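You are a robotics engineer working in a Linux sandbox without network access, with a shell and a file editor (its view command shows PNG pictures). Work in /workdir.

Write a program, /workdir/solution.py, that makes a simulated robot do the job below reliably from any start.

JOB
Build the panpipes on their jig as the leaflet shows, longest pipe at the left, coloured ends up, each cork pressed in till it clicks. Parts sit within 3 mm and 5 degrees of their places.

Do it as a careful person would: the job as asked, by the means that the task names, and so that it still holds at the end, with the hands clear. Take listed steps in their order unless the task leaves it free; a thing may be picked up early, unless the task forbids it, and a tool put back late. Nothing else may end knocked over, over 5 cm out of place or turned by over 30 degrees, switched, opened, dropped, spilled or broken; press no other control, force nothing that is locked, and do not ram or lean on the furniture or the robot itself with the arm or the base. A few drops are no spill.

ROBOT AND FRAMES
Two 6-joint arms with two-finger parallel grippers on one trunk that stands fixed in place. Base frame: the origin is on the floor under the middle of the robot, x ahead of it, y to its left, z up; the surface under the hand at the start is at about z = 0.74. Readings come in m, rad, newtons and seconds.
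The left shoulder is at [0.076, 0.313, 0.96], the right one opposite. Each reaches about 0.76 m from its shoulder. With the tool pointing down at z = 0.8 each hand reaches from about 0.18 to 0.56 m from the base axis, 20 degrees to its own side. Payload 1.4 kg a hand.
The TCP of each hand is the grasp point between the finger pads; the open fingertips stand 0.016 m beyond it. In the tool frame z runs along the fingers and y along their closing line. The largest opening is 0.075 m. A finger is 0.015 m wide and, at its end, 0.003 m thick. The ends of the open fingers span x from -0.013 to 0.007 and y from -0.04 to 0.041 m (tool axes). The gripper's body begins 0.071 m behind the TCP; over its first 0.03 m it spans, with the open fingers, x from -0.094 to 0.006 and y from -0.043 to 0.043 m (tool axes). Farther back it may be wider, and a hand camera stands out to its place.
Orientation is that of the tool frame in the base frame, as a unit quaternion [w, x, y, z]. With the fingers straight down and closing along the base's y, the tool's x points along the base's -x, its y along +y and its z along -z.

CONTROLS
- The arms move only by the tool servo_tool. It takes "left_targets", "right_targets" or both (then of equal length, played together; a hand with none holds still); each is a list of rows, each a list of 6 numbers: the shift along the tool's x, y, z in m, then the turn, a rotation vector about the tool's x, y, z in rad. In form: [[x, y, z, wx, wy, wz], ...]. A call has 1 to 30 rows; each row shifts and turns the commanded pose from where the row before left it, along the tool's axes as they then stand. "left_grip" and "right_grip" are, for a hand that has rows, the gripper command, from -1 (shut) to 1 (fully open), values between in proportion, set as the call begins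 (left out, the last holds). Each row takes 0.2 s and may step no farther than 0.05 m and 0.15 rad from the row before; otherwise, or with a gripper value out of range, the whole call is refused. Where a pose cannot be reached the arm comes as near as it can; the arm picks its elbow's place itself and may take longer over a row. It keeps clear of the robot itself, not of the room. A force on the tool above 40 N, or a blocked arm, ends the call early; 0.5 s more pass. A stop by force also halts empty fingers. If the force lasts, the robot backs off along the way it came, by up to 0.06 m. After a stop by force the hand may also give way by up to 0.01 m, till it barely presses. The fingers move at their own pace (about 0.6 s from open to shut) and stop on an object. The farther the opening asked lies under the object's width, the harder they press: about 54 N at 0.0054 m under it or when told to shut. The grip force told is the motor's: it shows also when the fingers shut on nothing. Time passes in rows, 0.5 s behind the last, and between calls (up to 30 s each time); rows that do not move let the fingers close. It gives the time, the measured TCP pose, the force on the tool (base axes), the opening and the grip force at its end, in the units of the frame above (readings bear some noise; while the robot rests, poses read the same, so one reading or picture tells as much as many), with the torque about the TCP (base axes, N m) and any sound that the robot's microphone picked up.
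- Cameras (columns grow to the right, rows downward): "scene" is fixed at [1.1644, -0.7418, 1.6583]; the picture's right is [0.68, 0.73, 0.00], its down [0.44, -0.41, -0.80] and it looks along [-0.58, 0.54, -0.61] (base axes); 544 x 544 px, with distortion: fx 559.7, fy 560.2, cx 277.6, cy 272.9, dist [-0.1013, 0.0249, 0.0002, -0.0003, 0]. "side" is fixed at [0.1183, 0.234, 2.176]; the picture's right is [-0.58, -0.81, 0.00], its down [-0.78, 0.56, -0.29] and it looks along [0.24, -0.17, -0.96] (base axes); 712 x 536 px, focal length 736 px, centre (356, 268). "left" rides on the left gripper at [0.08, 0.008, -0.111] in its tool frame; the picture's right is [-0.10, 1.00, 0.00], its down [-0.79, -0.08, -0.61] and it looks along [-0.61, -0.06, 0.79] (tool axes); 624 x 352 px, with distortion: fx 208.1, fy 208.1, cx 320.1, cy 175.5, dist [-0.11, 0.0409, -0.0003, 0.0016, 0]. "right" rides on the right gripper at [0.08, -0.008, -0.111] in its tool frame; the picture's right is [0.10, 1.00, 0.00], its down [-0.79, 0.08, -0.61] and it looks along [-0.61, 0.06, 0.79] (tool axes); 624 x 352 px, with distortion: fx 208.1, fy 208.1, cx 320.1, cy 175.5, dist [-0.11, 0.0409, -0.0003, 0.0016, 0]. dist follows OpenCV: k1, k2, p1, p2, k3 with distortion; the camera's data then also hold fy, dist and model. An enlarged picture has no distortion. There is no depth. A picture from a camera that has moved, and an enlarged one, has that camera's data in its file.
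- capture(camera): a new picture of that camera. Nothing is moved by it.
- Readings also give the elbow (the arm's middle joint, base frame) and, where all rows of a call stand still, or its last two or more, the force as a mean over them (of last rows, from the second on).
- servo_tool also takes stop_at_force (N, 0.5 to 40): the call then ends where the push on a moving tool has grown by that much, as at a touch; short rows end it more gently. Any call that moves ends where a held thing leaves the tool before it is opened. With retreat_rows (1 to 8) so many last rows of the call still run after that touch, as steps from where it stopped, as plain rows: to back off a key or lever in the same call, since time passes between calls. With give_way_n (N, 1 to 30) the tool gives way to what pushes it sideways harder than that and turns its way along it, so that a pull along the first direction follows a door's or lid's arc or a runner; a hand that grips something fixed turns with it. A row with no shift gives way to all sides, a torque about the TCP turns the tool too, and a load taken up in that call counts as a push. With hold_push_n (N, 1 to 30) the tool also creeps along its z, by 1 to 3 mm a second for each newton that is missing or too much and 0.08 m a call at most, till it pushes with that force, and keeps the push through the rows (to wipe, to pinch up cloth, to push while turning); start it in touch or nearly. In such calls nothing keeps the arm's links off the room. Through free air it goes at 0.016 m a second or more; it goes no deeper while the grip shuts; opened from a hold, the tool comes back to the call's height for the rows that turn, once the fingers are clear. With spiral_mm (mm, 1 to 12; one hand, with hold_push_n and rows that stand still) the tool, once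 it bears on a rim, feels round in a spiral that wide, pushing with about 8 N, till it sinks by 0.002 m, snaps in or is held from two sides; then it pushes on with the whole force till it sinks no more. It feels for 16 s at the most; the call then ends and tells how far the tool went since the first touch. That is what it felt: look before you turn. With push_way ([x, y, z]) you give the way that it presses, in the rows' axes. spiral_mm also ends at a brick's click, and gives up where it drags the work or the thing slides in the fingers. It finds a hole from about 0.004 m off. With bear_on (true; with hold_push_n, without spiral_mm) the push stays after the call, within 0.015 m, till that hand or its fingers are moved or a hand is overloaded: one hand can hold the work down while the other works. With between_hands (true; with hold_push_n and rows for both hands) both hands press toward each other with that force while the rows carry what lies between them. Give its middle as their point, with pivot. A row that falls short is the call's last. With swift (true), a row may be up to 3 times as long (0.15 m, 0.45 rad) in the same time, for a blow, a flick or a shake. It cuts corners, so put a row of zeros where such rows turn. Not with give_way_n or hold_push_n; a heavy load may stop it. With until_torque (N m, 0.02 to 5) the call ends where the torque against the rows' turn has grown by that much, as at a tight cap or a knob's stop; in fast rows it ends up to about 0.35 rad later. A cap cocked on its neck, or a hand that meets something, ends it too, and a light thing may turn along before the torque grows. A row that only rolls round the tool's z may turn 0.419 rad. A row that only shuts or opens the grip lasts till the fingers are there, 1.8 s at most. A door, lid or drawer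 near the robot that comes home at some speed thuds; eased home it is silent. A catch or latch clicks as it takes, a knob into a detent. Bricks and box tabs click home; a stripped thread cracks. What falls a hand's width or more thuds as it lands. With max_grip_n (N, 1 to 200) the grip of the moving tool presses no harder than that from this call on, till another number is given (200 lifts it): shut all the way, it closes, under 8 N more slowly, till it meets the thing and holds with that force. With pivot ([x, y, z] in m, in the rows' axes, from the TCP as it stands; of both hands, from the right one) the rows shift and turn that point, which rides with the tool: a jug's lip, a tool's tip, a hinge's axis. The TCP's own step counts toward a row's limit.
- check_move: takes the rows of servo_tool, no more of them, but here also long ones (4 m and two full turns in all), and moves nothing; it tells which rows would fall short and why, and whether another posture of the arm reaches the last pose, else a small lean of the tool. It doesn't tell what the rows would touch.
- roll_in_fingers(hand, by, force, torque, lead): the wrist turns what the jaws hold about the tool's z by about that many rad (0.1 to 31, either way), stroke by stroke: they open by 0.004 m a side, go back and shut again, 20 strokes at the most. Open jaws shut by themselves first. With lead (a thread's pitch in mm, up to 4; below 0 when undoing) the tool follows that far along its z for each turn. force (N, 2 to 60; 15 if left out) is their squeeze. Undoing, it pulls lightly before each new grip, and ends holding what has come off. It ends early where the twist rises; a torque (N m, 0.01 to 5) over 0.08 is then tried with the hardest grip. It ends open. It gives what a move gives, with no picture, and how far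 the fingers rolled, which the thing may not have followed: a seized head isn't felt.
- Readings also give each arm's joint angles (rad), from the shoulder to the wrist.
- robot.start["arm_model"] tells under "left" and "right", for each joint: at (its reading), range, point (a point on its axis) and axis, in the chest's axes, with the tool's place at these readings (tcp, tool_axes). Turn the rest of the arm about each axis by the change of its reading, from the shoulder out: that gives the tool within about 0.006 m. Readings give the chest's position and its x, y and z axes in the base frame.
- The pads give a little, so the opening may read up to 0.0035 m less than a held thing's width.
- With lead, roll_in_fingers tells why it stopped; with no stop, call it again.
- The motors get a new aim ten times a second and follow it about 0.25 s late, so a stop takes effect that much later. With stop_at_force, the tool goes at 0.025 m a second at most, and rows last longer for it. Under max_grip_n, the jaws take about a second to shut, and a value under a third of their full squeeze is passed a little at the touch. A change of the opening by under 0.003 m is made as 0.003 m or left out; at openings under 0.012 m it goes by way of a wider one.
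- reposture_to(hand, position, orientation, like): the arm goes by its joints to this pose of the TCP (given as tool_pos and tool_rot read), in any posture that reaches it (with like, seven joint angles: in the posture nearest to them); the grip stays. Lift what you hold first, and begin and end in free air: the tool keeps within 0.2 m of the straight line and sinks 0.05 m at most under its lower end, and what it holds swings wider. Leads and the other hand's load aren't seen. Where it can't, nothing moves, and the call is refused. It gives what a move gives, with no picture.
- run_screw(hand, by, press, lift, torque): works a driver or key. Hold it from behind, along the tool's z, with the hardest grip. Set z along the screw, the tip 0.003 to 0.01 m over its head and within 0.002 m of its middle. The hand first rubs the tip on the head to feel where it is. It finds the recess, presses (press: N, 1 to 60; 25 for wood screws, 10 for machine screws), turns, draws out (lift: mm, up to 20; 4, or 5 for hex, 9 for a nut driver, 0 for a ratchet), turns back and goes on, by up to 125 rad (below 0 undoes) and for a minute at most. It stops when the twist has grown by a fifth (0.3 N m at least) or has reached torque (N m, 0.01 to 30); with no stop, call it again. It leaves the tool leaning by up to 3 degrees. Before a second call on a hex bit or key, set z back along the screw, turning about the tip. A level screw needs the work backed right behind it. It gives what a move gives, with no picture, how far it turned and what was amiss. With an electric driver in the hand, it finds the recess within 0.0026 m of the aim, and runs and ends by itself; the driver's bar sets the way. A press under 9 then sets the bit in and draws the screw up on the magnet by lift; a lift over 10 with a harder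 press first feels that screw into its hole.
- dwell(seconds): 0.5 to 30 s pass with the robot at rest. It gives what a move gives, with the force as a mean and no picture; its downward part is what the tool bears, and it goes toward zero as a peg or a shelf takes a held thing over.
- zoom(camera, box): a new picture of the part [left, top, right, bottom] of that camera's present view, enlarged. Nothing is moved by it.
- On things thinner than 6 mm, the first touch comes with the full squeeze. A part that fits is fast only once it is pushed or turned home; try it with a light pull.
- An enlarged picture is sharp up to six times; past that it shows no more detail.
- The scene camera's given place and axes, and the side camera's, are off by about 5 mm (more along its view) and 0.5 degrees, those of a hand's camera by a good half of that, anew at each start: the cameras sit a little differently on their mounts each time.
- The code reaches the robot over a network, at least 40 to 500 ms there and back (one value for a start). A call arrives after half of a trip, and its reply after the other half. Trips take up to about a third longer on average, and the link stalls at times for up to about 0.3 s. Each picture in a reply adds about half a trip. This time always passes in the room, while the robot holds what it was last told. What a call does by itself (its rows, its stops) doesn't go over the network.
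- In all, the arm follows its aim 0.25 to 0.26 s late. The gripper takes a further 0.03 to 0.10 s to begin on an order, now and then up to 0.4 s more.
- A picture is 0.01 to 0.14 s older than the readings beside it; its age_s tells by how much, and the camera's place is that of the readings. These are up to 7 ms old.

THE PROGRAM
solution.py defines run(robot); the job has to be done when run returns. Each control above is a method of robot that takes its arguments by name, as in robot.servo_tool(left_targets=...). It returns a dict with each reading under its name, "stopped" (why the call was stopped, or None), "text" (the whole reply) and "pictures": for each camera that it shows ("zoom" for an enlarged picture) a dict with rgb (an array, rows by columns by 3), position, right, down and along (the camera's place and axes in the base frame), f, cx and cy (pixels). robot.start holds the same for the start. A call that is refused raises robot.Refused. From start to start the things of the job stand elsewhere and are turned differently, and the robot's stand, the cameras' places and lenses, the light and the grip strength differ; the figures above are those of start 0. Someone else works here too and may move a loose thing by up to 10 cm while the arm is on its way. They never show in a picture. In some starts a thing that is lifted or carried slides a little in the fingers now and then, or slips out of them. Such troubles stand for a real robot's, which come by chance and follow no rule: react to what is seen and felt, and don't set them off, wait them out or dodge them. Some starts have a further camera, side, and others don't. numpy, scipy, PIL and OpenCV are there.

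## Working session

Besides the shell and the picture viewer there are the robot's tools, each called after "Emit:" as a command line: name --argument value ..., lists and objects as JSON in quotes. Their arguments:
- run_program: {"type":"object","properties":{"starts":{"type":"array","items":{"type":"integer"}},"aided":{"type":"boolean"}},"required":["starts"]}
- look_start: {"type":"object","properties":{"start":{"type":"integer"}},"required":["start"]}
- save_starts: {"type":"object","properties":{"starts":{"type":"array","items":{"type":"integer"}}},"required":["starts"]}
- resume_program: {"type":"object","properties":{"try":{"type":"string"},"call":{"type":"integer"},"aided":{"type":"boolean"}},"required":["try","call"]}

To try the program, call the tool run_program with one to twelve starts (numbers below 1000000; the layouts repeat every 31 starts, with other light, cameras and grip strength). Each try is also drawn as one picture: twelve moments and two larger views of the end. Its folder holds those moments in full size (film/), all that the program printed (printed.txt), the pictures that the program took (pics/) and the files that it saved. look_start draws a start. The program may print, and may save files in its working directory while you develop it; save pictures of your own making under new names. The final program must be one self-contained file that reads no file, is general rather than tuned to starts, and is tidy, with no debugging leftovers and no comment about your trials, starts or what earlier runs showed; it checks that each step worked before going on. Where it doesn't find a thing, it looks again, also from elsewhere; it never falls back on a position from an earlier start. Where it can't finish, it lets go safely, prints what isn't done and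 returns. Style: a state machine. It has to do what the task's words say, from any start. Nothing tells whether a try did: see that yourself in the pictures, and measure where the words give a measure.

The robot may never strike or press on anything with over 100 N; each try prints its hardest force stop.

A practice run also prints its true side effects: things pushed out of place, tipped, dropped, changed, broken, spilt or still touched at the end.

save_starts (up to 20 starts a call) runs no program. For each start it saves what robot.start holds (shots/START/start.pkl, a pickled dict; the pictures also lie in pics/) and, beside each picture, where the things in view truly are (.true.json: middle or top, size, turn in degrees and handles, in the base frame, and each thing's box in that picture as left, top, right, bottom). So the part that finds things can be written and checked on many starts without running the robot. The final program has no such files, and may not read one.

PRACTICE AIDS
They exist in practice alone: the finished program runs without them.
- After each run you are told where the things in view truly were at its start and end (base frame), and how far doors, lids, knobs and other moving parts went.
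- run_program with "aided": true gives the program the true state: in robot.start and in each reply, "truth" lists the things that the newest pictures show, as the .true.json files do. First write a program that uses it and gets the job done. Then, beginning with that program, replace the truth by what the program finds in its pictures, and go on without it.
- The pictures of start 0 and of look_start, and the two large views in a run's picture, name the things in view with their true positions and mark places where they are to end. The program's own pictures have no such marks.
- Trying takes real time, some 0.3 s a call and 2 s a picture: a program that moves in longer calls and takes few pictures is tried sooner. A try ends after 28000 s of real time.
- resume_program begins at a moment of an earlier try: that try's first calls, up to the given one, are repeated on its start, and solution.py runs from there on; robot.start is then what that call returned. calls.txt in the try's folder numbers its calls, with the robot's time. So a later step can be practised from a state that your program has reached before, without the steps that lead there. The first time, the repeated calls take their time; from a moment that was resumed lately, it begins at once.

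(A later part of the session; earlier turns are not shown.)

```bash
cd /workdir && ls && wc -l src/*.py *.py && cat build.sh && cat src/10_math.py src/20_shape.py src/25_arm.py src/30_things.py
```

```text
__pycache__
ba.py
build.sh
debug.py
dev.py
exp.py
exp_cork.py
jigm.py
kin.py
kinfit.py
mont.py
objm.py
ortho.py
pics
plantest.py
runs
shots
skills.py
solution.py
src
start0
survey.py
t.py
v
   108 src/10_math.py
   153 src/20_shape.py
   102 src/25_arm.py
   110 src/30_things.py
   302 src/40_vision.py
   115 src/50_belief.py
   148 src/60_planning.py
   148 src/70_control.py
   139 src/75_world.py
    96 src/base0.py
    30 ba.py
    77 debug.py
    24 dev.py
    24 exp.py
    67 exp_cork.py
    13 jigm.py
    17 kin.py
    44 kinfit.py
    14 mont.py
    27 objm.py
    14 ortho.py
    30 plantest.py
   119 skills.py
  1426 solution.py
    39 survey.py
    21 t.py
  3407 total
#!/bin/bash
# usage: build.sh [exp.py] [debug.py]
cd /workdir; cat src/[0-9]*.py "$@" > solution.py; python3 -m py_compile solution.py && python3 -m pyflakes solution.py 2>/dev/null
import copy
import functools
import itertools

import cv2
import numpy as np
from scipy import linalg, ndimage
from scipy.spatial import ConvexHull
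from scipy.spatial.transform import Rotation

MM = 0.001
DEG = np.pi / 180
EX, EY, EZ = np.eye(3)


# ---------------------------------------------------------------- rigid motions

def unit(v):
    v = np.asarray(v, float)
    return v / np.maximum(np.linalg.norm(v, axis=-1, keepdims=True), 1e-12)


def norm(v):
    return float(np.linalg.norm(v))


def rot(vector):
    return cv2.Rodrigues(np.asarray(vector, float))[0]


def rot_vector(R):
    return Rotation.from_matrix(R).as_rotvec()


def rot_between(a, b):
    """The shortest rotation that takes direction a to direction b."""
    axis = np.cross(a, b)
    return rot(unit(axis) * np.arctan2(norm(axis), np.dot(a, b)))


def pose(R=np.eye(3), p=(0, 0, 0)):
    T = np.eye(4)
    T[:3, :3], T[:3, 3] = R, p
    return T


def spins(axis, angles):
    """Poses (..., 4, 4) that turn about one axis by each of the angles."""
    K, angles = np.zeros((4, 4)), np.asarray(angles, float)[..., None, None]
    K[:3, :3] = np.cross(np.eye(3), axis)
    return np.eye(4) + np.sin(angles) * K + (1 - np.cos(angles)) * (K @ K)


def flat_pose(x, y, z, yaw):
    return pose(rot(EZ * yaw), (x, y, z))


def shift(v):
    return pose(p=v)


def inv(T):
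    return pose(T[:3, :3].T, -T[:3, :3].T @ T[:3, 3])


def apply(T, points):
    """Points moved by a pose; with a stack of poses, one set of points for each."""
    if T.ndim > 2:
        return points @ np.swapaxes(T[..., :3, :3], -1, -2) + T[..., None, :3, 3]
    return np.asarray(points, float) @ T[:3, :3].T + T[:3, 3]


def to_pose(step):
    """Pose of a six-vector: shift, then rotation vector."""
    return pose(rot(step[3:]), step[:3])


def to_step(T):
    return np.r_[T[:3, 3], rot_vector(T[:3, :3])]


def blend(A, B, share):
    """The pose that lies this share of the straight way from A to B."""
    return pose(A[:3, :3] @ rot(share * rot_vector(A[:3, :3].T @ B[:3, :3])), A[:3, 3] + share * (B[:3, 3] - A[:3, 3]))


def adjoint(T):
    """Maps a small step from the frame T into the frame in which T is given."""
    R, p = T[:3, :3], T[:3, 3]
    return np.block([[R, np.cross(p, R.T).T], [np.zeros((3, 3)), R]])


def spread(shifts, turns):
    """Covariance of a step, from standard deviations in mm and degrees."""
    return np.diag(np.r_[np.ones(3) * shifts * MM, np.ones(3) * turns * DEG] ** 2)


def carry_spread(cov, T):
    A = adjoint(T)
    return A @ cov @ A.T


def yaw_of(v):
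    return float(np.arctan2(v[1], v[0]))


def angle_between(a, b):
    return float(np.arctan2(norm(np.cross(a, b)), np.dot(a, b)))


# ---------------------------------------------------------------- shapes

PAINTED = 2


class Shape:
    """A rigid thing: convex solids, balls that fill it, and samples of the edges that show in pictures.

    Sizes are given in mm. An edge sample is a row of: centre, tangent, the normals of the two faces
    that meet there, rounding radius, kind (+-1 for a cylinder's outline, or PAINTED), weight.
    tint weighs the logarithms of red, green and blue so that the thing stands out from the table by 1.
    """

    def __init__(self, step=2.5, tint=None):
        self.step, self.tint = step, tint
        self.edges = np.zeros((0, 15))
        self.planes, self.first_plane = np.zeros((0, 4)), []
        self.solids = np.zeros((0, 7))
        self.balls = np.zeros((0, 4))
        self.low, self.high = np.full(3, np.inf), np.full(3, -np.inf)

    def _add_edges(self, centres, tangents, n1, n2, radius=0.0, kind=0, weight=1.0):
        if weight > 0:
            n = len(centres)
            vectors = [np.broadcast_to(v, (n, 3)) for v in (centres * MM, tangents, n1, n2)]
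            rows = np.hstack(vectors + [np.tile([radius * MM, kind, weight], (n, 1))])
            self.edges = np.vstack([self.edges, rows])

    def line(self, a, b, n1, n2, **how):
        a, b = np.asarray(a, float), np.asarray(b, float)
        n = max(1, int(norm(b - a) / self.step + 0.37))
        self._add_edges(a + np.outer((np.arange(n) + 0.5) / n, b - a), unit(b - a), n1, n2, **how)

    def print_on(self, corners, normal, weight=1.0):
        """A convex patch of another colour on a face."""
        corners = np.asarray(corners, float)
        for a, b in zip(corners, np.roll(corners, -1, 0)):
            inward = unit(np.cross(normal, b - a))
            inward *= np.sign(inward @ (corners.mean(0) - a))
            self.line(a, b, normal, inward, kind=PAINTED, weight=weight)

    def hull(self, corners):
        corners = np.asarray(corners, float) * MM
        planes = ConvexHull(corners).equations
        planes = planes[np.unique(planes.round(5), axis=0, return_index=True)[1]]
        self.first_plane.append(len(self.planes))
        self.planes = np.vstack([self.planes, planes])
        self.low, self.high = np.minimum(self.low, corners.min(0)), np.maximum(self.high, corners.max(0))
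        return self

    def box_edges(self, low, high, rounding, weight=(1, 1, 1), foot=0.4, hollow=False):
        """The edges of an upright box, or of the hollow of a sleeve; weight is by the edges' direction.

        The bottom edges, which lie in shade, count by the factor foot.
        """
        middle, half = (low + high) / 2, (high - low) / 2
        flip = np.array([-1, -1, 1]) if hollow else np.ones(3)
        inner = half - rounding * flip
        for k, s, t in itertools.product(range(2 if hollow else 3), (-1, 1), (-1, 1)):
            along, n1, n2 = np.eye(3)[k], s * np.eye(3)[k - 1], t * np.eye(3)[k - 2]
            centre = middle + (n1 + n2) * inner
            self.line(centre - along * (half - rounding), centre + along * (half - rounding), n1 * flip, n2 * flip,
                      radius=rounding, weight=weight[k] * (foot if min(n1[2], n2[2]) < 0 else 1))

    def box(self, low, high, rounding=0.0, weight=1.0, foot=0.4):
        low, high = np.minimum(low, high).astype(float), np.maximum(low, high).astype(float)
        middle, half = (low + high) / 2, (high - low) / 2
        self.box_edges(low, high, rounding, [weight] * 3, foot)
        self.solids = np.vstack([self.solids, np.r_[middle, half, 0] * MM])
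        return self.hull(middle + np.array(list(itertools.product((-1, 1), repeat=3))) * (half - 0.3 * rounding))

    def circle(self, x, y, z, r, n1=(0, 1), n2=(0, 1), weight=1.0):
        """A level circle; the faces' normals are given as (outward, upward)."""
        n = max(8, int(2 * np.pi * r / self.step + 0.37))
        turn = (np.arange(n) + 0.5) * 2 * np.pi / n
        out = np.c_[np.cos(turn), np.sin(turn), np.zeros(n)]
        self._add_edges(np.array([x, y, z]) + r * out, np.cross(EZ, out),
                        out * n1[0] + EZ * n1[1], out * n2[0] + EZ * n2[1], weight=weight)

    def round(self, x, y, r, low, high, chamfer=(0.0, 0.0), weight=1.0, ends=(1.0, 1.0)):
        """An upright cylinder with chamfers at its bottom and top; ends weighs the edges there."""
        for side in (-1, 1):
            self.line((x, y, low + chamfer[0]), (x, y, high - chamfer[1]), EZ, EZ, radius=r, kind=side, weight=weight)
        rings = []
        for z, c, up, w in zip((low, high), chamfer, (-1, 1), ends):
            slope = unit([1, up]) if c else (0, up)
            self.circle(x, y, z - up * c, r, (1, 0), slope, weight * w)
            if c:
                self.circle(x, y, z, r - c, slope, (0, up), weight * w)
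            rings.append((z - up * c / 2, r - 0.1))
        self.solids = np.vstack([self.solids, np.array([x, y, (low + high) / 2, 0, 0, (high - low) / 2, r]) * MM])
        turn = np.arange(16) * np.pi / 8
        return self.hull([(x + q * np.cos(a), y + q * np.sin(a), z) for z, q in rings for a in turn])

    def fill(self, low, high, radius, gap):
        """Balls that stand for a box (or a line) in clearance checks."""
        axes = [np.linspace(a, b, int(np.ceil(abs(b - a) / gap)) + 1) for a, b in zip(low, high)]
        centres = np.array(list(itertools.product(*axes)))
        self.balls = np.vstack([self.balls, np.c_[centres, np.full(len(centres), radius)] * MM])
        return self

    def corners(self):
        return np.array(list(itertools.product(*zip(self.low, self.high))))

    def outline(self, eye):
        """Edge points, tangents, outward directions (zero at creases), weights and which of them can show."""
        e = self.edges
        centre, tangent, n1, n2 = e[:, 0:3], e[:, 3:6], e[:, 6:9], e[:, 9:12]
        radius, kind, weight = e[:, 12:13], e[:, 13:14], e[:, 14]
        view = unit(eye - centre)
        facing = (n1 * view).sum(1)
        front1, front2 = facing > 0, (n2 * view).sum(1) > 0
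        across, bisector = unit(np.cross(tangent, view)), unit(n1 + n2)
        tube, painted = np.abs(kind[:, 0]) == 1, kind[:, 0] == PAINTED
        rim = ~painted & (tube | (front1 != front2))
        outward = across * np.where(tube[:, None], kind, np.sign((across * bisector).sum(1, keepdims=True)))
        points = centre + radius * np.where(rim[:, None], outward, bisector)
        crease = (kind[:, 0] == 0) & front1 & front2 & (radius[:, 0] < 1.3 * MM)
        weight = weight * np.where(painted, np.clip(3 * facing - 0.5, 0, 1), np.where(rim, 1, 0.35))
        outward = np.where(painted[:, None], n2, outward * rim[:, None])
        return points, tangent, outward, weight, rim | crease | (painted & (weight > 0))

    def hides(self, points, eye, margin):
        """Which points the solids, grown by margin, hide from the eye."""
        normals, offsets = self.planes[:, :3], self.planes[:, 3] - margin
        at_point, at_eye = points @ normals.T + offsets, eye @ normals.T + offsets
        cut = at_point / np.where(at_point == at_eye, 1e-12, at_point - at_eye)
        enter = np.maximum.reduceat(np.where(at_point > 0, np.where(at_eye > 0, 2, cut), 0), self.first_plane, 1)
        leave = np.minimum.reduceat(np.where((at_point <= 0) & (at_eye > 0), cut, 1), self.first_plane, 1)
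        return (enter < leave).any(1)

    def distance(self, points):
        """Each point's distance from the boxes and cylinders; negative inside."""
        beyond = np.abs(points[:, None] - self.solids[:, :3]) - self.solids[:, 3:6]
        x, y, z = beyond[..., 0], beyond[..., 1], beyond[..., 2]
        level = np.hypot(np.maximum(x, 0), np.maximum(y, 0)) + np.minimum(np.maximum(x, y), 0) - self.solids[:, 6]
        return (np.hypot(np.maximum(level, 0), np.maximum(z, 0)) + np.minimum(np.maximum(level, z), 0)).min(1)


def hidden(points, eye, bodies, margin=0.0):
    """Which points one of the bodies (shape, pose) hides from the eye."""
    result = np.zeros(len(points), bool)
    rays = points - eye
    for shape, T in bodies:
        middle = apply(T, (shape.low + shape.high) / 2) - eye
        nearest = rays * np.clip(rays @ middle / (rays * rays).sum(1), 0, 1)[:, None]
        near = ~result & (np.linalg.norm(nearest - middle, axis=1) < norm(shape.high - shape.low) / 2 + 3 * MM)
        if near.any():
            back = inv(T)
            result[near] = shape.hides(apply(back, points[near]), apply(back, eye), margin)
    return result


# ---------------------------------------------------------------- the arms' geometry

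HANDS = ("left", "right")
SIDE = {"left": 1, "right": -1}
UPPER_ARM, FOREARM, WRIST_LINK, SHOULDER_STEP = 0.264, np.array([0.245, 0, 0.06]), 0.074, 0.02
WRIST_TO_TCP = np.array([0.044, 0, 0.1663])
TOOL_AHEAD = np.array([[0, 0, 1.0], [0, 1, 0], [-1, 0, 0]])
TOOL_DOWN = np.diag([-1.0, 1, -1])
JOINT_LOW = np.array([-1.7, -0.9, 0.30, -1.535, -1.535, -2.059])
JOINT_HIGH = np.array([1.7, 2.059, 2.85, 1.535, 1.535, 2.059])
JOINT_AXES = np.array([EZ, EY, EY, EY, EZ, EX])


def arm_base(hand):
    return np.array([0.06, 0.3 * SIDE[hand], 0.96])


def link_poses(hand, q):
    """The frames of the six joints and of the tool, for joint angles (..., 6) in this file's own signs."""
    offsets = (arm_base(hand), EX * SHOULDER_STEP, EZ * UPPER_ARM, FOREARM, EX * WRIST_LINK, np.zeros(3))
    angles = np.moveaxis(q - np.array([0, 0, np.pi / 2, 0, 0, 0]), -1, 0)
    T, frames = np.eye(4), []
    for offset, axis, angle in zip(offsets, JOINT_AXES, angles):
        T = T @ shift(offset) @ spins(axis, angle)
        frames.append(T)
    return frames + [T @ pose(TOOL_AHEAD, TOOL_AHEAD @ WRIST_TO_TCP)]


def joint_angles(hand, T):
    """Joint angles for tool poses (..., 4, 4), and how far (rad) each lies inside the joints' ranges."""
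    R = T[..., :3, :3]
    wrist = T[..., :3, 3] - R @ WRIST_TO_TCP - arm_base(hand)
    swing = np.arctan2(wrist[..., 1], wrist[..., 0])
    M = R @ TOOL_AHEAD.T
    c, s = np.cos(swing)[..., None], np.sin(swing)[..., None]
    out, across = c * M[..., 0, :] + s * M[..., 1, :], c * M[..., 1, :] - s * M[..., 0, :]
    pitch = np.arctan2(-M[..., 2, 0], out[..., 0])
    r = np.hypot(wrist[..., 0], wrist[..., 1]) - SHOULDER_STEP - WRIST_LINK * np.cos(pitch)
    z = wrist[..., 2] + WRIST_LINK * np.sin(pitch)
    forearm = norm(FOREARM)
    cosine = (r * r + z * z - UPPER_ARM ** 2 - forearm ** 2) / (2 * UPPER_ARM * forearm)
    bend = np.arccos(np.clip(cosine, -1, 1))
    shoulder = np.arctan2(r, z) - np.arctan2(forearm * np.sin(bend), UPPER_ARM + forearm * np.cos(bend))
    elbow = bend + np.arctan2(FOREARM[2], FOREARM[0])
    q = np.stack([swing, shoulder, elbow, pitch - shoulder - elbow + np.pi / 2,
                  np.arcsin(np.clip(across[..., 0], -1, 1)), np.arctan2(-across[..., 2], across[..., 1])], -1)
    room = np.minimum(q - JOINT_LOW, JOINT_HIGH - q) * [1, 1, 0.6, 1, 1, 1]
    return q, room.min(-1) - 5 * np.maximum(cosine - 1, 0)


def tool_rotation(heading, tilt=0.0, lean=0.0):
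    """Fingers down, the camera looking along heading; tilt swings the fingers that way, lean sideways."""
    return rot(EZ * heading) @ rot(EX * lean) @ rot(-EY * tilt) @ TOOL_DOWN


TIP, FINGER_FRONT, FINGER_BACK = 16.0, 6.5, -5.8
# Cuts through a finger: z, how far back it reaches in x, and its inner and outer face in y.
FINGER_CUTS = ((TIP, FINGER_BACK, 0.0, 2.9), (-10.9, -31.3, 0.9, 7.6), (-34.0, -56.0, 2.9, 17.2), (-59.0, -92.0, 4.0, 28.0))


@functools.lru_cache(maxsize=64)
def hand_shape(gap):
    """The gripper with its fingers gap mm apart, in the tool frame."""
    s = Shape(1.5)
    slope = unit([-1, 0, 1])
    for e in (-1, 1):
        cuts = [np.array([(x, e * (gap / 2 + y), z) for x in (FINGER_FRONT, back) for y in (inner, outer)])
                for z, back, inner, outer in FINGER_CUTS]
        for near, far in zip(cuts, cuts[1:]):
            s.hull(np.vstack([near, far]))
        for near, far in zip(cuts[:2], cuts[1:3]):
            s.line(near[1], far[1], EX, unit([0, e, 0.3]))
            s.line(near[0], far[0], EX, -e * EY, weight=0.3)
            s.line(near[2], far[2], -e * EY, slope, weight=0.6)
        s.line(cuts[0][0], cuts[0][1], EX, EZ, weight=4)
        s.line(cuts[0][0], cuts[0][2], -e * EY, EZ)
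        heights, backs, inners, outers = np.array(FINGER_CUTS[::-1]).T
        for z in (14.4, 11, 7, 2, -4, -11, -20, -31, -46):
            back, inner, outer = (np.interp(z, heights, v) for v in (backs, inners, outers))
            r, y = (outer - inner) / 2, e * (gap / 2 + (inner + outer) / 2)
            s.fill((back + 1.2 * r, y, z), (FINGER_FRONT - r, y, z), r, 2.3 * r)
        s.fill((-82, e * (gap / 2 + 18), -60), (-4, e * (gap / 2 + 18), -60), 12, 20)
    s.box((-94, -46, -100), (6, 46, -62), weight=0).fill((-79, -31, -80), (-9, 31, -80), 18, 31)
    s.round(-44, 0, 32, -200, -100, weight=0).fill((-44, 0, -120), (-44, 0, -180), 35, 30)
    return s


def make_links():
    """Rough bodies of the upper arm, the forearm and the wrist, by the number of their joint."""
    upper = Shape().box((-35, -42, -30), (35, 42, 295), weight=0).fill((0, 0, 60), (0, 0, 264), 48, 52)
    fore = Shape().box((-30, -40, 15), (275, 40, 92), weight=0).fill((20, 0, 52), (245, 0, 52), 46, 45)
    wrist = Shape().box((-32, -40, -32), (108, 40, 92), weight=0).fill((0, 0, 5), (74, 0, 55), 44, 74)
    return {1: upper, 2: fore, 3: wrist}


LINKS = make_links()
CAMERA_STALK = Shape().box((-15, -14, -128), (96, 14, -100), weight=0)
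CAMERA_STALK.fill((0, 0, -116), (60, 0, -116), 10, 15).fill((82, -6, -114), (82, 6, -114), 18, 12)
HAND_BULK = Shape().box((-94, -66, -200), (8, 66, -45), weight=0).box((-50, -48, -45), (8, 48, TIP), weight=0)
TRUNK = Shape().box((-150, -420, 700), (175, 420, 870), weight=0).round(0, 0, 45, 870, 2000, weight=0)


# ---------------------------------------------------------------- the things of the job (mm)

TABLE = 0.74
YELLOW, RED, BLUE = (-8.0, 16.0, -8.0), (3.0, -4.8, 1.8), (-2.8, 0.0, 2.8)
PITCH = 21.0
JIG_TOP, SEAT_TOP, LIP_TOP, PEG_TOP, POST_TOP = 20.0, 30.0, 33.4, 50.0, 62.0
BAND_LENGTH, BAND_WIDTH, BAND_HEIGHT, BAND_WALL, TAB_HEIGHT = 174.0, 27.0, 16.0, 3.0, 7.0
PIPE_LENGTHS = (172, 154, 138, 117, 105, 90, 81, 73)
PIPE_RADIUS, BORE = 9.0, 6.45
CORK_HEAD, CORK_STEM = 13.0, 9.0
STAND_TOP, STAND_PEG, BLOCK_TOP = 12.0, 30.0, 18.0
LEAFLET_LEAN = 30 * DEG
STAND_PEGS = ((52, 0), (52, -52), (52, 52), (0, 52), (0, -52), (-52, 0), (-52, -52), (-52, 52))
BLOCK_HOLES = [(x, y) for x in (-47, 0, 47) for y in (-47, 0, 47) if x or y]


def peg_offset(k):
    """Where peg k (0 is the leftmost) stands along the jig, in mm."""
    return (3.5 - k) * PITCH


def make_jig():
    s = Shape()
    s.box((-34.7, -124, 0), (34.7, 124, JIG_TOP), 2.5, foot=0.15)
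    for k in range(8):
        s.round(0, peg_offset(k), 6, JIG_TOP, PEG_TOP, (0, 2), ends=(0.4, 1))
    for e in (-1, 1):
        s.box((-20, e * 83.4, JIG_TOP), (20, e * 108, SEAT_TOP), 1)
        s.box((-20, e * 87.5, SEAT_TOP), (20, e * 92.5, LIP_TOP), 0.7, weight=0.3)
        for f in (-1, 1):
            s.box((f * 14, e * 83.5, SEAT_TOP), (f * 20, e * 87.5, LIP_TOP), 0.7, weight=0.3)
        s.round(0, e * 100, 4.95, SEAT_TOP, POST_TOP, (0, 1), ends=(0.2, 1))
        s.box((-10, e * 124, 0), (10, e * 145, 2), weight=0).round(0, e * 135, 4.5, 2, 5, weight=0)
        s.print_on([(-35.1, e * y, z) for y, z in ((49.8, 4.1), (100.2, 4.1), (100.2, 15.7), (49.8, 15.7))], -EX, 1.4)
    return s


def make_band(tint, tabs):
    """A band, about its middle, with its length along y."""
    s = Shape(2.5, tint)
    w, l, h, t = BAND_WIDTH / 2, BAND_LENGTH / 2, BAND_HEIGHT / 2, BAND_WALL
    outer, inner = np.array([w, l, h]), np.array([w - t, l - t, h])
    s.box_edges(-outer, outer, 0.8, (3, 1, 3), 0.7)
    s.box_edges(-inner, inner, 0.8, (3, 0.8, 3), 0.7, hollow=True)
    for e in (-1, 1):
        s.box((e * (w - t), -l, -h), (e * w, l, h), 0.8, weight=0).box((-w, e * (l - t), -h), (w, e * l, h), 0.8, weight=0)
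        s.fill((e * (w - 4), 4 - l, -4), (e * (w - 4), l - 4, 4), 4, 14)
        if tabs:
            s.box((-7, e * (l - 2), -h), (7, e * 107, TAB_HEIGHT - h), 0.8, weight=1.5, foot=0.7)
            s.fill((-3.5, e * 94, 3.5 - h), (3.5, e * 103.5, 3.5 - h), 3.5, 10)
        x = e * (w + 0.25)
        for z in (-5.5, 5.5):
            s.print_on([(x, -83.5, z - 0.8), (x, 83.5, z - 0.8), (x, 83.5, z + 0.8), (x, -83.5, z + 0.8)], e * EX, 0.3)
        for y in np.arange(-7, 8) * 11.14:
            s.print_on([(x, y - 4.9, 0), (x, y, 4.2), (x, y + 4.9, 0), (x, y, -4.2)], e * EX, 0.5)
    return s


def make_pipe(length):
    """A pipe, about its bottom end, with its coloured ring near the top."""
    s = Shape(2.0, YELLOW)
    s.round(0, 0, PIPE_RADIUS, 0, length, weight=0.6, ends=(2.5, 3))
    s.circle(0, 0, length, BORE, weight=4)
    s.circle(0, 0, 0, BORE, (0, -1), (0, -1), weight=4)
    for below in (4.8, 12.8):
        s.circle(0, 0, length - below, PIPE_RADIUS, (1, 0), (1, 0), weight=4)
    return s.fill((0, 0, 6), (0, 0, length - 6), PIPE_RADIUS, 9)


def make_cork():
    """A cork, about the underside of its head, with the stem downward."""
    s = Shape(1.2, YELLOW)
    s.round(0, 0, PIPE_RADIUS, 0, CORK_HEAD, (0.8, 0.8)).round(0, 0, 6, -CORK_STEM, 0, (0.8, 0), ends=(1, 0.3))
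    return s.fill((0, 0, 6.5), (0, 0, 6.5), 9, 1).fill((0, 0, -4), (0, 0, -4), 6, 1)


def make_stand(pipes=()):
    """The stand with these pipes on it, as one shape."""
    s = Shape(3.0, YELLOW if pipes else None).box((-67, -67, 0), (67, 67, STAND_TOP), 2, weight=0.5, foot=0.3)
    for k, (x, y) in enumerate(STAND_PEGS):
        if k not in pipes:
            s.round(x, y, 6, STAND_TOP, STAND_TOP + STAND_PEG, weight=0)
            continue
        top = STAND_TOP + PIPE_LENGTHS[k]
        s.round(x, y, PIPE_RADIUS, STAND_TOP, top, ends=(0.3, 1.5)).fill((x, y, 40), (x, y, top - 25), 9, 60)
        s.circle(x, y, top, BORE, weight=3)
        for below in (4.8, 12.8):
            s.circle(x, y, top - below, PIPE_RADIUS, (1, 0), (1, 0), weight=3)
    return s


def make_leaflet():
    """The sheet on its easel, about the middle of its lower edge; it leans back by LEAFLET_LEAN."""
    s = Shape(6.0, BLUE).box((0, -210, 0), (3, 210, 297))
    return s.fill((0, -170, 25), (0, 170, 25), 5, 50)


def make_block():
    s = Shape().box((-65, -65, 0), (65, 65, BLOCK_TOP), 0.3, foot=0.3)
    for x, y in BLOCK_HOLES:
        s.circle(x, y, BLOCK_TOP, 6.6, weight=4)
    return s


JIG, STAND, BLOCK, LEAFLET, CORK = make_jig(), make_stand(), make_block(), make_leaflet(), make_cork()
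PLAIN_BAND, STRAP_BAND = make_band(RED, False), make_band(BLUE, True)
PIPES = [make_pipe(length) for length in PIPE_LENGTHS]
```

```bash
cd /workdir && cat src/40_vision.py src/50_belief.py
```

```text
# ---------------------------------------------------------------- pictures and edge fitting

CLEAR_EDGE = 0.035


class View:
    """A picture with its camera; blinds are the robot's own bodies (shape, pose in the camera's frame).

    A view that is tied to a frame takes its pose from what is believed about that frame.
    """

    def __init__(self, picture):
        self.rgb = np.asarray(picture["rgb"])
        axes = np.array([picture["right"], picture["down"], picture["along"]], float).T
        self.pose = pose(Rotation.from_matrix(axes).as_matrix(), picture["position"])
        self.f, self.fy = picture["f"], picture.get("fy", picture["f"])
        self.centre = np.array([picture["cx"], picture["cy"]]) - 0.5
        self.lens = picture.get("dist")
        self.size = np.array(self.rgb.shape[1::-1])
        self.blinds, self.frame, self.offset = [], None, None
        self._cache = {}

    def tie(self, frame, as_read):
        self.frame, self.offset = frame, inv(as_read) @ self.pose
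        return self.update()

    def update(self):
        self.pose = self.frame.pose @ self.offset
        return self

    def _cached(self, key, make):
        if key not in self._cache:
            self._cache[key] = make()
        return self._cache[key]

    def to_pixels(self, local):
        """Pixels of points given in the camera's frame."""
        depth = np.maximum(local[..., 2], 1e-3)
        x, y = local[..., 0] / depth, local[..., 1] / depth
        if self.lens is not None:
            k1, k2, p1, p2, k3 = self.lens
            r2 = np.minimum(x * x + y * y, 4.0)
            gain = 1 + r2 * (k1 + r2 * (k2 + r2 * k3))
            x, y = (x * gain + 2 * p1 * x * y + p2 * (r2 + 2 * x * x),
                    y * gain + 2 * p2 * x * y + p1 * (r2 + 2 * y * y))
        return np.stack([x * self.f, y * self.fy], -1) + self.centre

    def project(self, points):
        return self.to_pixels(apply(inv(self.pose), points))

    def inside(self, pixels, border=3):
        return ((pixels > border) & (pixels < self.size - 1 - border)).all(-1)

    def covered(self, points, others=()):
        """Which points the robot or one of the other bodies hides."""
        eye = self.pose[:3, 3]
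        return (hidden(points, eye, [(s, self.pose @ X) for s, X in self.blinds], 1.2 * MM)
                | hidden(points, eye, others, -0.2 * MM))

    def tinted(self, tint):
        """Per pixel: how strongly it has the tint."""
        def make():
            logs = np.log(cv2.GaussianBlur(self.rgb.astype(np.float32), (0, 0), 0.8) + 12)
            return logs @ np.float32(tint)
        return self._cached(("tinted", tint), make)

    def stands_out(self, tint):
        """Per pixel, from 0 to 1: how far it stands out from the table by the tint."""
        def make():
            image = self.tinted(tint)
            return np.clip(image - ndimage.median_filter(image[::12, ::12], 17).repeat(12, 0).repeat(12, 1)
                           [:image.shape[0], :image.shape[1]] - 0.4, 0, 1)
        return self._cached(("stands out", tint), make)

    def gradients(self):
        """Gradients of brightness, yellowness and warmth, relative to the light round about."""
        def make():
            image = cv2.GaussianBlur(self.rgb.astype(np.float32), (0, 0), 0.6)
            light = cv2.GaussianBlur(image, (0, 0), 7) + 15
            mix = np.float32([[1 / 3, 1 / 3, 1 / 3], [-1.1, 2.2, -1.1], [0.6, 0, -0.6]])
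            return [cv2.transform(cv2.Scharr(image, cv2.CV_32F, dx, 1 - dx) / (32 * light), mix) for dx in (1, 0)]
        return self._cached("gradients", make)

    def edge_strength(self, pixels, normals):
        """How strongly an edge with the given normal shows at each pixel."""
        gx, gy = (sample(g, pixels) for g in self.gradients())
        nx, ny = normals[:, None, None, 0], normals[:, None, None, 1]
        across = ((gx * nx + gy * ny) ** 2).sum(-1)
        along = ((gx * ny - gy * nx) ** 2).sum(-1)
        return np.sqrt(across) * (across / (across + along + 1e-9)) ** 2

    def edge_maps(self, blur, tint):
        """How near each pixel is to a clear edge: 8 maps by its normal, then 16 for edges where the tint ends."""
        def spread_out(strength):
            disc = cv2.getStructuringElement(cv2.MORPH_ELLIPSE, (2 * blur + 1, 2 * blur + 1))
            near = cv2.GaussianBlur(cv2.dilate(strength, disc), (0, 0), 0.5 * blur + 0.3)
            return near - 0.7 * cv2.blur(near, (25, 25))

        def directed():
            gx, gy = (cv2.GaussianBlur(g, (0, 0), 0.6) for g in self.gradients())
            xx, xy, yy = (gx * gx).sum(-1), (gx * gy).sum(-1), (gy * gy).sum(-1)
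            total = xx + yy + 1e-9
            clear = total / (total + CLEAR_EDGE ** 2)
            return [clear * ((c * c * xx + 2 * c * s * xy + s * s * yy) / total) ** 5 for c, s in COMPASS[:8]]

        def make():
            plain = self._cached("directed", directed)
            maps = list(self._cached(("plain", blur), lambda: [spread_out(m) for m in plain]))
            if tint:
                image = cv2.GaussianBlur(self.tinted(tint), (0, 0), 0.8)
                fx, fy = (cv2.Scharr(image, cv2.CV_32F, dx, 1 - dx) / -9 for dx in (1, 0))
                maps += [spread_out(plain[k % 8] * np.clip(c * fx + s * fy, 0.15, 1)) for k, (c, s) in enumerate(COMPASS)]
            return np.array(maps)
        return self._cached(("maps", blur, tint), make)


COMPASS = np.float32([(np.cos(a), np.sin(a)) for a in np.arange(16) * np.pi / 8])


def sample(image, pixels):
    return cv2.remap(image, pixels.astype(np.float32), None, cv2.INTER_LINEAR, borderMode=cv2.BORDER_REPLICATE)


class Outline:
    """The visible edge samples of a shape in one view, with their pixel motion per step of its pose."""

    def __init__(self, view, shape, T, others=(), border=3, limit=900):
        eye = view.pose[:3, 3]
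        points, tangents, outward, weights, keep = shape.outline(apply(inv(T), eye))
        keep = np.flatnonzero(keep & view.inside(view.project(apply(T, points)), border))
        keep = keep[np.linspace(0, len(keep) - 1, min(len(keep), limit)).astype(int)]
        self.in_frame = float(weights[keep].sum())
        keep = keep[~hidden(apply(T, points[keep]), eye, [(shape, T)], -0.25 * MM)]
        keep = keep[~view.covered(apply(T, points[keep]), others)]
        self.view, self.tint, self.index, self.points = view, shape.tint, keep, points[keep]
        world = apply(T, self.points)
        self.pixels = view.project(world)
        moves = np.stack([view.project(world + 1e-5 * axis) - self.pixels for axis in T[:3, :3].T], -1) / 1e-5
        along, out = ((moves @ v[keep][..., None])[..., 0] for v in (tangents, outward))
        normals = unit(along[:, ::-1] * [1, -1])
        self.normals = normals * np.where((normals * out).sum(1) < 0, -1, 1)[:, None]
        scale = view.f / np.linalg.norm(world - eye, axis=1)
        self.weights = weights[keep] * np.minimum(1, 1.5 * np.linalg.norm(along, axis=1) / scale)
        self.moves = np.concatenate([moves, np.cross(self.points[:, None], moves)], -1)
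        self.slopes = (self.normals[:, None] @ self.moves)[:, 0]
        self.rim = outward[keep].any(1)
        self.signed = self.rim & (shape.tint is not None)
        if self.signed.any():
            beside = apply(T, self.points + 0.7 * MM * outward[keep])
            alike = [(shape, T)] + [(s, X) for s, X in others if s.tint == shape.tint]
            backed = hidden(beside + 0.2 * unit(beside - eye), eye, alike) & (shape.edges[keep, 13] != PAINTED)
            self.signed &= ~backed
            self.weights = self.weights * np.where(backed, 0.5, 1)

    def peaks(self, reach):
        """Offsets along each normal, and the strength of the edge crests found there."""
        offsets = np.arange(-reach - 2, reach + 2.1, 0.5)
        pixels = self.pixels[:, None] + offsets[:, None] * self.normals[:, None]
        tracks = [pixels + k * self.normals[:, None, ::-1] * [1, -1] for k in (-1.2, 0, 1.2)]
        strength = sum(self.view.edge_strength(track, self.normals) for track in tracks) / 3
        before, here, after = strength[:, 2:-6], strength[:, 4:-4], strength[:, 6:-2]
        crest = (here > strength[:, 3:-5]) & (here >= strength[:, 5:-3])
        fine = np.clip(0.5 * (before - after) / np.minimum(before - 2 * here + after, -1e-9), -0.5, 0.5)
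        clear = crest * here ** 2 / (here ** 2 + CLEAR_EDGE ** 2)
        if self.tint:
            tint = sum(sample(self.view.tinted(self.tint), track) for track in tracks) / 3
            clear = clear * np.where(self.signed[:, None], np.clip(1.3 * (tint[:, :-8] - tint[:, 8:]), 0.15, 1), 1)
        return offsets[4:-4] + fine, clear

    def rate(self, pixels, blur):
        """For trial positions (trials, samples, 2) of the samples: the weighted sum of their nearness to edges."""
        at = (pixels + 0.5).astype(int)
        compass = np.round(np.arctan2(self.normals[:, 1], self.normals[:, 0]) * 8 / np.pi).astype(int)
        x, y = (np.clip(at[..., k], 0, self.view.size[k] - 1) for k in (0, 1))
        near = self.view.edge_maps(blur, self.tint)[np.where(self.signed, 8 + compass % 16, compass % 8), y, x]
        return (near * (x == at[..., 0]) * (y == at[..., 1])) @ self.weights


class Fit:
    """A fitted pose, its covariance, the share of the outline found on edges, and how much was in view."""

    def __init__(self, T, cov, share=0.0, seen=0.0):
        self.pose, self.cov, self.share, self.seen = T, cov, share, seen


def match_edges(offsets, strength, expected, width):
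    """Soft choice among the crests on each normal: (offset, confidence)."""
    votes = strength * np.exp(-0.5 * ((offsets - expected[:, None]) / width) ** 2)
    total = votes.sum(1)
    return (votes * offsets).sum(1) / (total + 1e-9), total / (total + 0.2)


def refine(shape, T, views, cov, others=(), anchor=None, widths=(2.5, 1.5, 0.9)):
    """Pull a shape's outline onto the nearest edges; cov is the uncertainty of the pose anchor.

    A seventh unknown lets the whole outline swell or shrink a little, as blur and shading make it do.
    """
    anchor = T if anchor is None else anchor
    stiffness = np.linalg.inv(linalg.block_diag(cov, 0.4 ** 2))
    for width in widths:
        outlines = [o for o in (Outline(v, shape, T, others) for v in views) if len(o.index)]
        if sum(len(o.index) for o in outlines) < 8:
            return Fit(anchor, cov)
        offsets, strength = (np.vstack(x) for x in zip(*[o.peaks(int(3 * width) + 1) for o in outlines]))
        slopes = np.vstack([np.c_[o.slopes, o.rim] for o in outlines])
        weights = np.concatenate([o.weights for o in outlines])
        trust = weights * min(0.5, 40 / weights.sum()) / (0.6 * width) ** 2
        drift, step = np.r_[to_step(inv(anchor) @ T), 0], np.zeros(7)
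        for _ in range(8):
            found, sure = match_edges(offsets, strength, slopes @ step, width)
            information = slopes.T @ (slopes * (trust * sure)[:, None]) + stiffness
            step = np.linalg.solve(information, slopes.T @ (trust * sure * found) - stiffness @ drift)
        T = T @ to_pose(step[:6])
    on_edge = (strength * np.exp(-0.5 * (offsets - (slopes @ step)[:, None]) ** 2)).max(1)
    share = float(weights @ np.minimum(1, on_edge * 1.5) / weights.sum())
    return Fit(T, np.linalg.inv(information)[:6, :6], share, float(weights.sum()))


def best_apart(places, values, count, apart):
    """Indices of the highest values whose places lie apart from each other."""
    chosen = []
    for k in np.argsort(-values)[:3000]:
        if not chosen or np.linalg.norm(places[chosen] - places[k], axis=1).min() > apart:
            chosen.append(k)
            if len(chosen) == count:
                break
    return np.array(chosen, int)


def search(shape, T, views, cov, others=(), tries=3):
    """Find a shape anywhere within the uncertainty cov of its pose T, then refine it."""
    rng = np.random.default_rng(0)
    outlines = [o for o in (Outline(v, shape, T, others, border=-25, limit=260) for v in views) if len(o.index)]
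    if sum(len(o.index) for o in outlines) < 8:
        return Fit(T, cov)
    root = np.linalg.cholesky(cov)
    motion = np.vstack([o.slopes for o in outlines]) @ root
    pixels, axes = np.linalg.eigh(motion.T @ motion / len(motion))
    pixels, root = np.sqrt(np.maximum(pixels, 1e-6)), root @ axes

    def score(samples, blur):
        steps = samples @ root.T
        total = sum(o.rate(o.pixels + np.tensordot(steps, o.moves, (1, 2)), blur) for o in outlines)
        return total / sum(o.weights.sum() for o in outlines) - 0.002 * (samples ** 2).sum(1)

    samples = rng.normal(size=(int(np.clip(np.prod(1 + pixels / 1.5) * 6, 100, 8000)), 6)) * 1.15
    samples[0] = 0
    samples = samples[best_apart(samples * pixels, score(samples, 3), min(24, len(samples) // 20), 3.0)]
    for blur, stride in ((3, 4.0), (3, 3.0), (3, 2.0), (1, 1.5), (1, 1.0), (1, 0.6)):
        moved = samples[:, None] + rng.normal(size=(len(samples), 60, 6)) * np.minimum(0.6, stride / pixels)
        moved[:, 0] = samples
        values = score(moved.reshape(-1, 6), blur).reshape(len(samples), -1)
        samples, values = moved[np.arange(len(samples)), values.argmax(1)], values.max(1)
    fits = [refine(shape, T @ to_pose(root @ samples[k]), views, cov, others, anchor=T)
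            for k in best_apart(samples * pixels, values, tries, 2.0)
            if values[k] >= values.max() - 0.2 * abs(values.max())]
    return max(fits, key=lambda fit: fit.share)


def sweep(shape, stances, views, region, step, count, others=(), tile=0.1):
    """The likeliest poses of a shape that rests in one of the stances, anywhere in a region (x0, x1, y0, y1)."""
    x, y = np.meshgrid(np.arange(region[0], region[1], step), np.arange(region[2], region[3], step))
    grid = np.c_[x.ravel(), y.ravel(), np.zeros(x.size)]
    tiles = np.floor((grid[:, :2] - grid[0, :2]) / tile) @ (1, 1000)
    core = shape.balls[np.linspace(0, len(shape.balls) - 1, min(len(shape.balls), 9)).astype(int), :3]
    shown = [unexplained(v, shape.tint, others) for v in views] if shape.tint else []
    found = []
    for stance in stances:
        colour = np.zeros(len(grid))
        for view, image in zip(views, shown):
            colour += sample(image, view.project(grid[:, None] + apply(stance, core))).mean(1) / len(views)
        likely = colour > max(0.2, np.sort(colour)[-min(len(colour), 150 * count)]) if shown else colour == 0
        for key in np.unique(tiles[likely]):
            index = np.flatnonzero(likely & (tiles == key))
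            middle = grid[index].mean(0)
            total, weight = 0.0, 1e-9
            for view in views:
                o = Outline(view, shape, shift(middle) @ stance, others, limit=110)
                total = total + o.rate(view.project(grid[index, None] + apply(stance, o.points)), 3)
                weight += o.weights.sum() + 0.15 * o.in_frame + 2
            values = total / weight + 0.2 * colour[index]
            found += [(values[k], shift(grid[index[k]]) @ stance) for k in np.argsort(-values)[:25]]
    if not found:
        return []
    poses = np.array([T for _, T in found])
    middles = apply(poses, (shape.low + shape.high)[None] / 2)[:, 0]
    return list(poses[best_apart(middles, np.array([value for value, _ in found]), count, 3 * step)])


def unexplained(view, tint, others):
    """Where the view shows the tint, apart from where the known bodies of that tint are."""
    image = view.stands_out(tint).copy()
    for shape, T in others:
        if shape.tint == tint or shape.tint is None and tint == YELLOW:
            for centre, half, radius in zip(shape.solids[:, :3], shape.solids[:, 3:6], shape.solids[:, 6]):
                if shape.tint or radius or shape is not BLOCK:
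                    corners = centre + (half + [radius, radius, 0]) * list(itertools.product((-1, 1), repeat=3))
                    pixels = np.clip(view.project(apply(T, corners)), -5000, 5000).astype(np.int32)
                    cv2.fillConvexPoly(image, cv2.convexHull(pixels), 0.0)
    return image


# ---------------------------------------------------------------- what is believed about the world

class Frame:
    """An estimated pose, given in its parent's frame."""

    def __init__(self, parent=None, local=None):
        self.parent, self.local, self.index = parent, local, None

    @property
    def pose(self):
        return self.parent.pose @ self.local if self.parent else self.local

    def slopes(self):
        return np.eye(6)

    def correct(self, change):
        self.local = self.local @ to_pose(change)


class Chain(Frame):
    """An arm's joints, whose true angles differ from the read ones by an offset and by sag under weight."""

    DOUBT = np.diag(np.r_[1.0, 1.0, 1.0, 2.5, 2.5, 2.0, 0.0, 0.2, 0.3, 0.7, 0.7, 0.0] + 0.01) ** 2 * DEG ** 2
    MASSES = ((1, (0, 0, 0.13), 1.4), (2, (0.12, 0, 0.05), 1.0), (3, (0.07, 0, 0.04), 0.45),
              (4, (0.03, 0, 0), 0.4), (5, (0.08, 0, 0), 0.75))

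    def __init__(self, hand):
        super().__init__()
        self.hand, self.errors = hand, np.zeros(12)

    def loads(self, q):
        """The torque of the arm's weight on each joint."""
        frames = link_poses(self.hand, q)
        return np.array([sum(np.cross(apply(frames[i], at) - frames[j][:3, 3], -9.81 * mass * EZ)
                             for i, at, mass in self.MASSES if i >= j) @ (frames[j][:3, :3] @ JOINT_AXES[j])
                         for j in range(6)])

    def bias(self, q):
        return self.errors[:6] + self.errors[6:] * self.loads(q)

    def read(self, T):
        self.read_q = joint_angles(self.hand, T)[0]
        self.correct(np.zeros(12))

    def slopes(self):
        frames = link_poses(self.hand, self.q)
        axes = np.array([adjoint(inv(frames[6]) @ F)[:, 3:] @ axis for F, axis in zip(frames, JOINT_AXES)]).T
        return np.hstack([axes, axes * self.loads(self.read_q)])

    def correct(self, change):
        self.errors += change
        self.q = self.read_q + self.bias(self.read_q)
        self.local = link_poses(self.hand, self.q)[6]


class Belief:
    """The joint uncertainty of all frames: a Kalman filter over their small errors."""

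    def __init__(self):
        self.cov, self.frames = np.zeros((0, 0)), []

    def restart(self, frame, cov):
        """Give a frame this uncertainty, independent of all else."""
        if frame.index is None:
            frame.index = slice(len(self.cov), len(self.cov) + len(cov))
            self.cov = np.pad(self.cov, (0, len(cov)))
            self.frames.append(frame)
        self.loosen(frame, cov, keep=0.0)

    def loosen(self, frame, cov, keep=1.0):
        self.cov[frame.index] *= keep
        self.cov[:, frame.index] *= keep
        self.cov[frame.index, frame.index] += cov

    def slopes(self, frame):
        result, carry = np.zeros((6, len(self.cov))), np.eye(6)
        while frame:
            result[:, frame.index] += carry @ frame.slopes()
            carry, frame = carry @ adjoint(inv(frame.local)), frame.parent
        return result

    def relation(self, frame, other):
        """How one frame's pose, as seen from another, depends on the errors; and its covariance."""
        slopes = self.slopes(frame) - adjoint(inv(frame.pose) @ other.pose) @ self.slopes(other)
        return slopes, slopes @ self.cov @ slopes.T

    def absorb(self, slopes, before, step, after):
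        """Take in that a relation has moved by step, and that its covariance has shrunk from before to after."""
        gain = self.cov @ slopes.T @ np.linalg.inv(before)
        change = gain @ step
        self.cov -= gain @ (before - after) @ gain.T
        self.cov = (self.cov + self.cov.T) / 2
        for frame in self.frames:
            frame.correct(change[frame.index])


class Thing(Frame):
    """Something on the table. It is known while its local pose is not None."""

    def __init__(self, name, shape):
        super().__init__()
        self.name, self.shape, self.placed = name, shape, False

    @property
    def known(self):
        return self.local is not None and (not isinstance(self.parent, Thing) or self.parent.known)

    @property
    def middle(self):
        return apply(self.pose, (self.shape.low + self.shape.high) / 2)

    def corners(self):
        return apply(self.pose, self.shape.corners())
```

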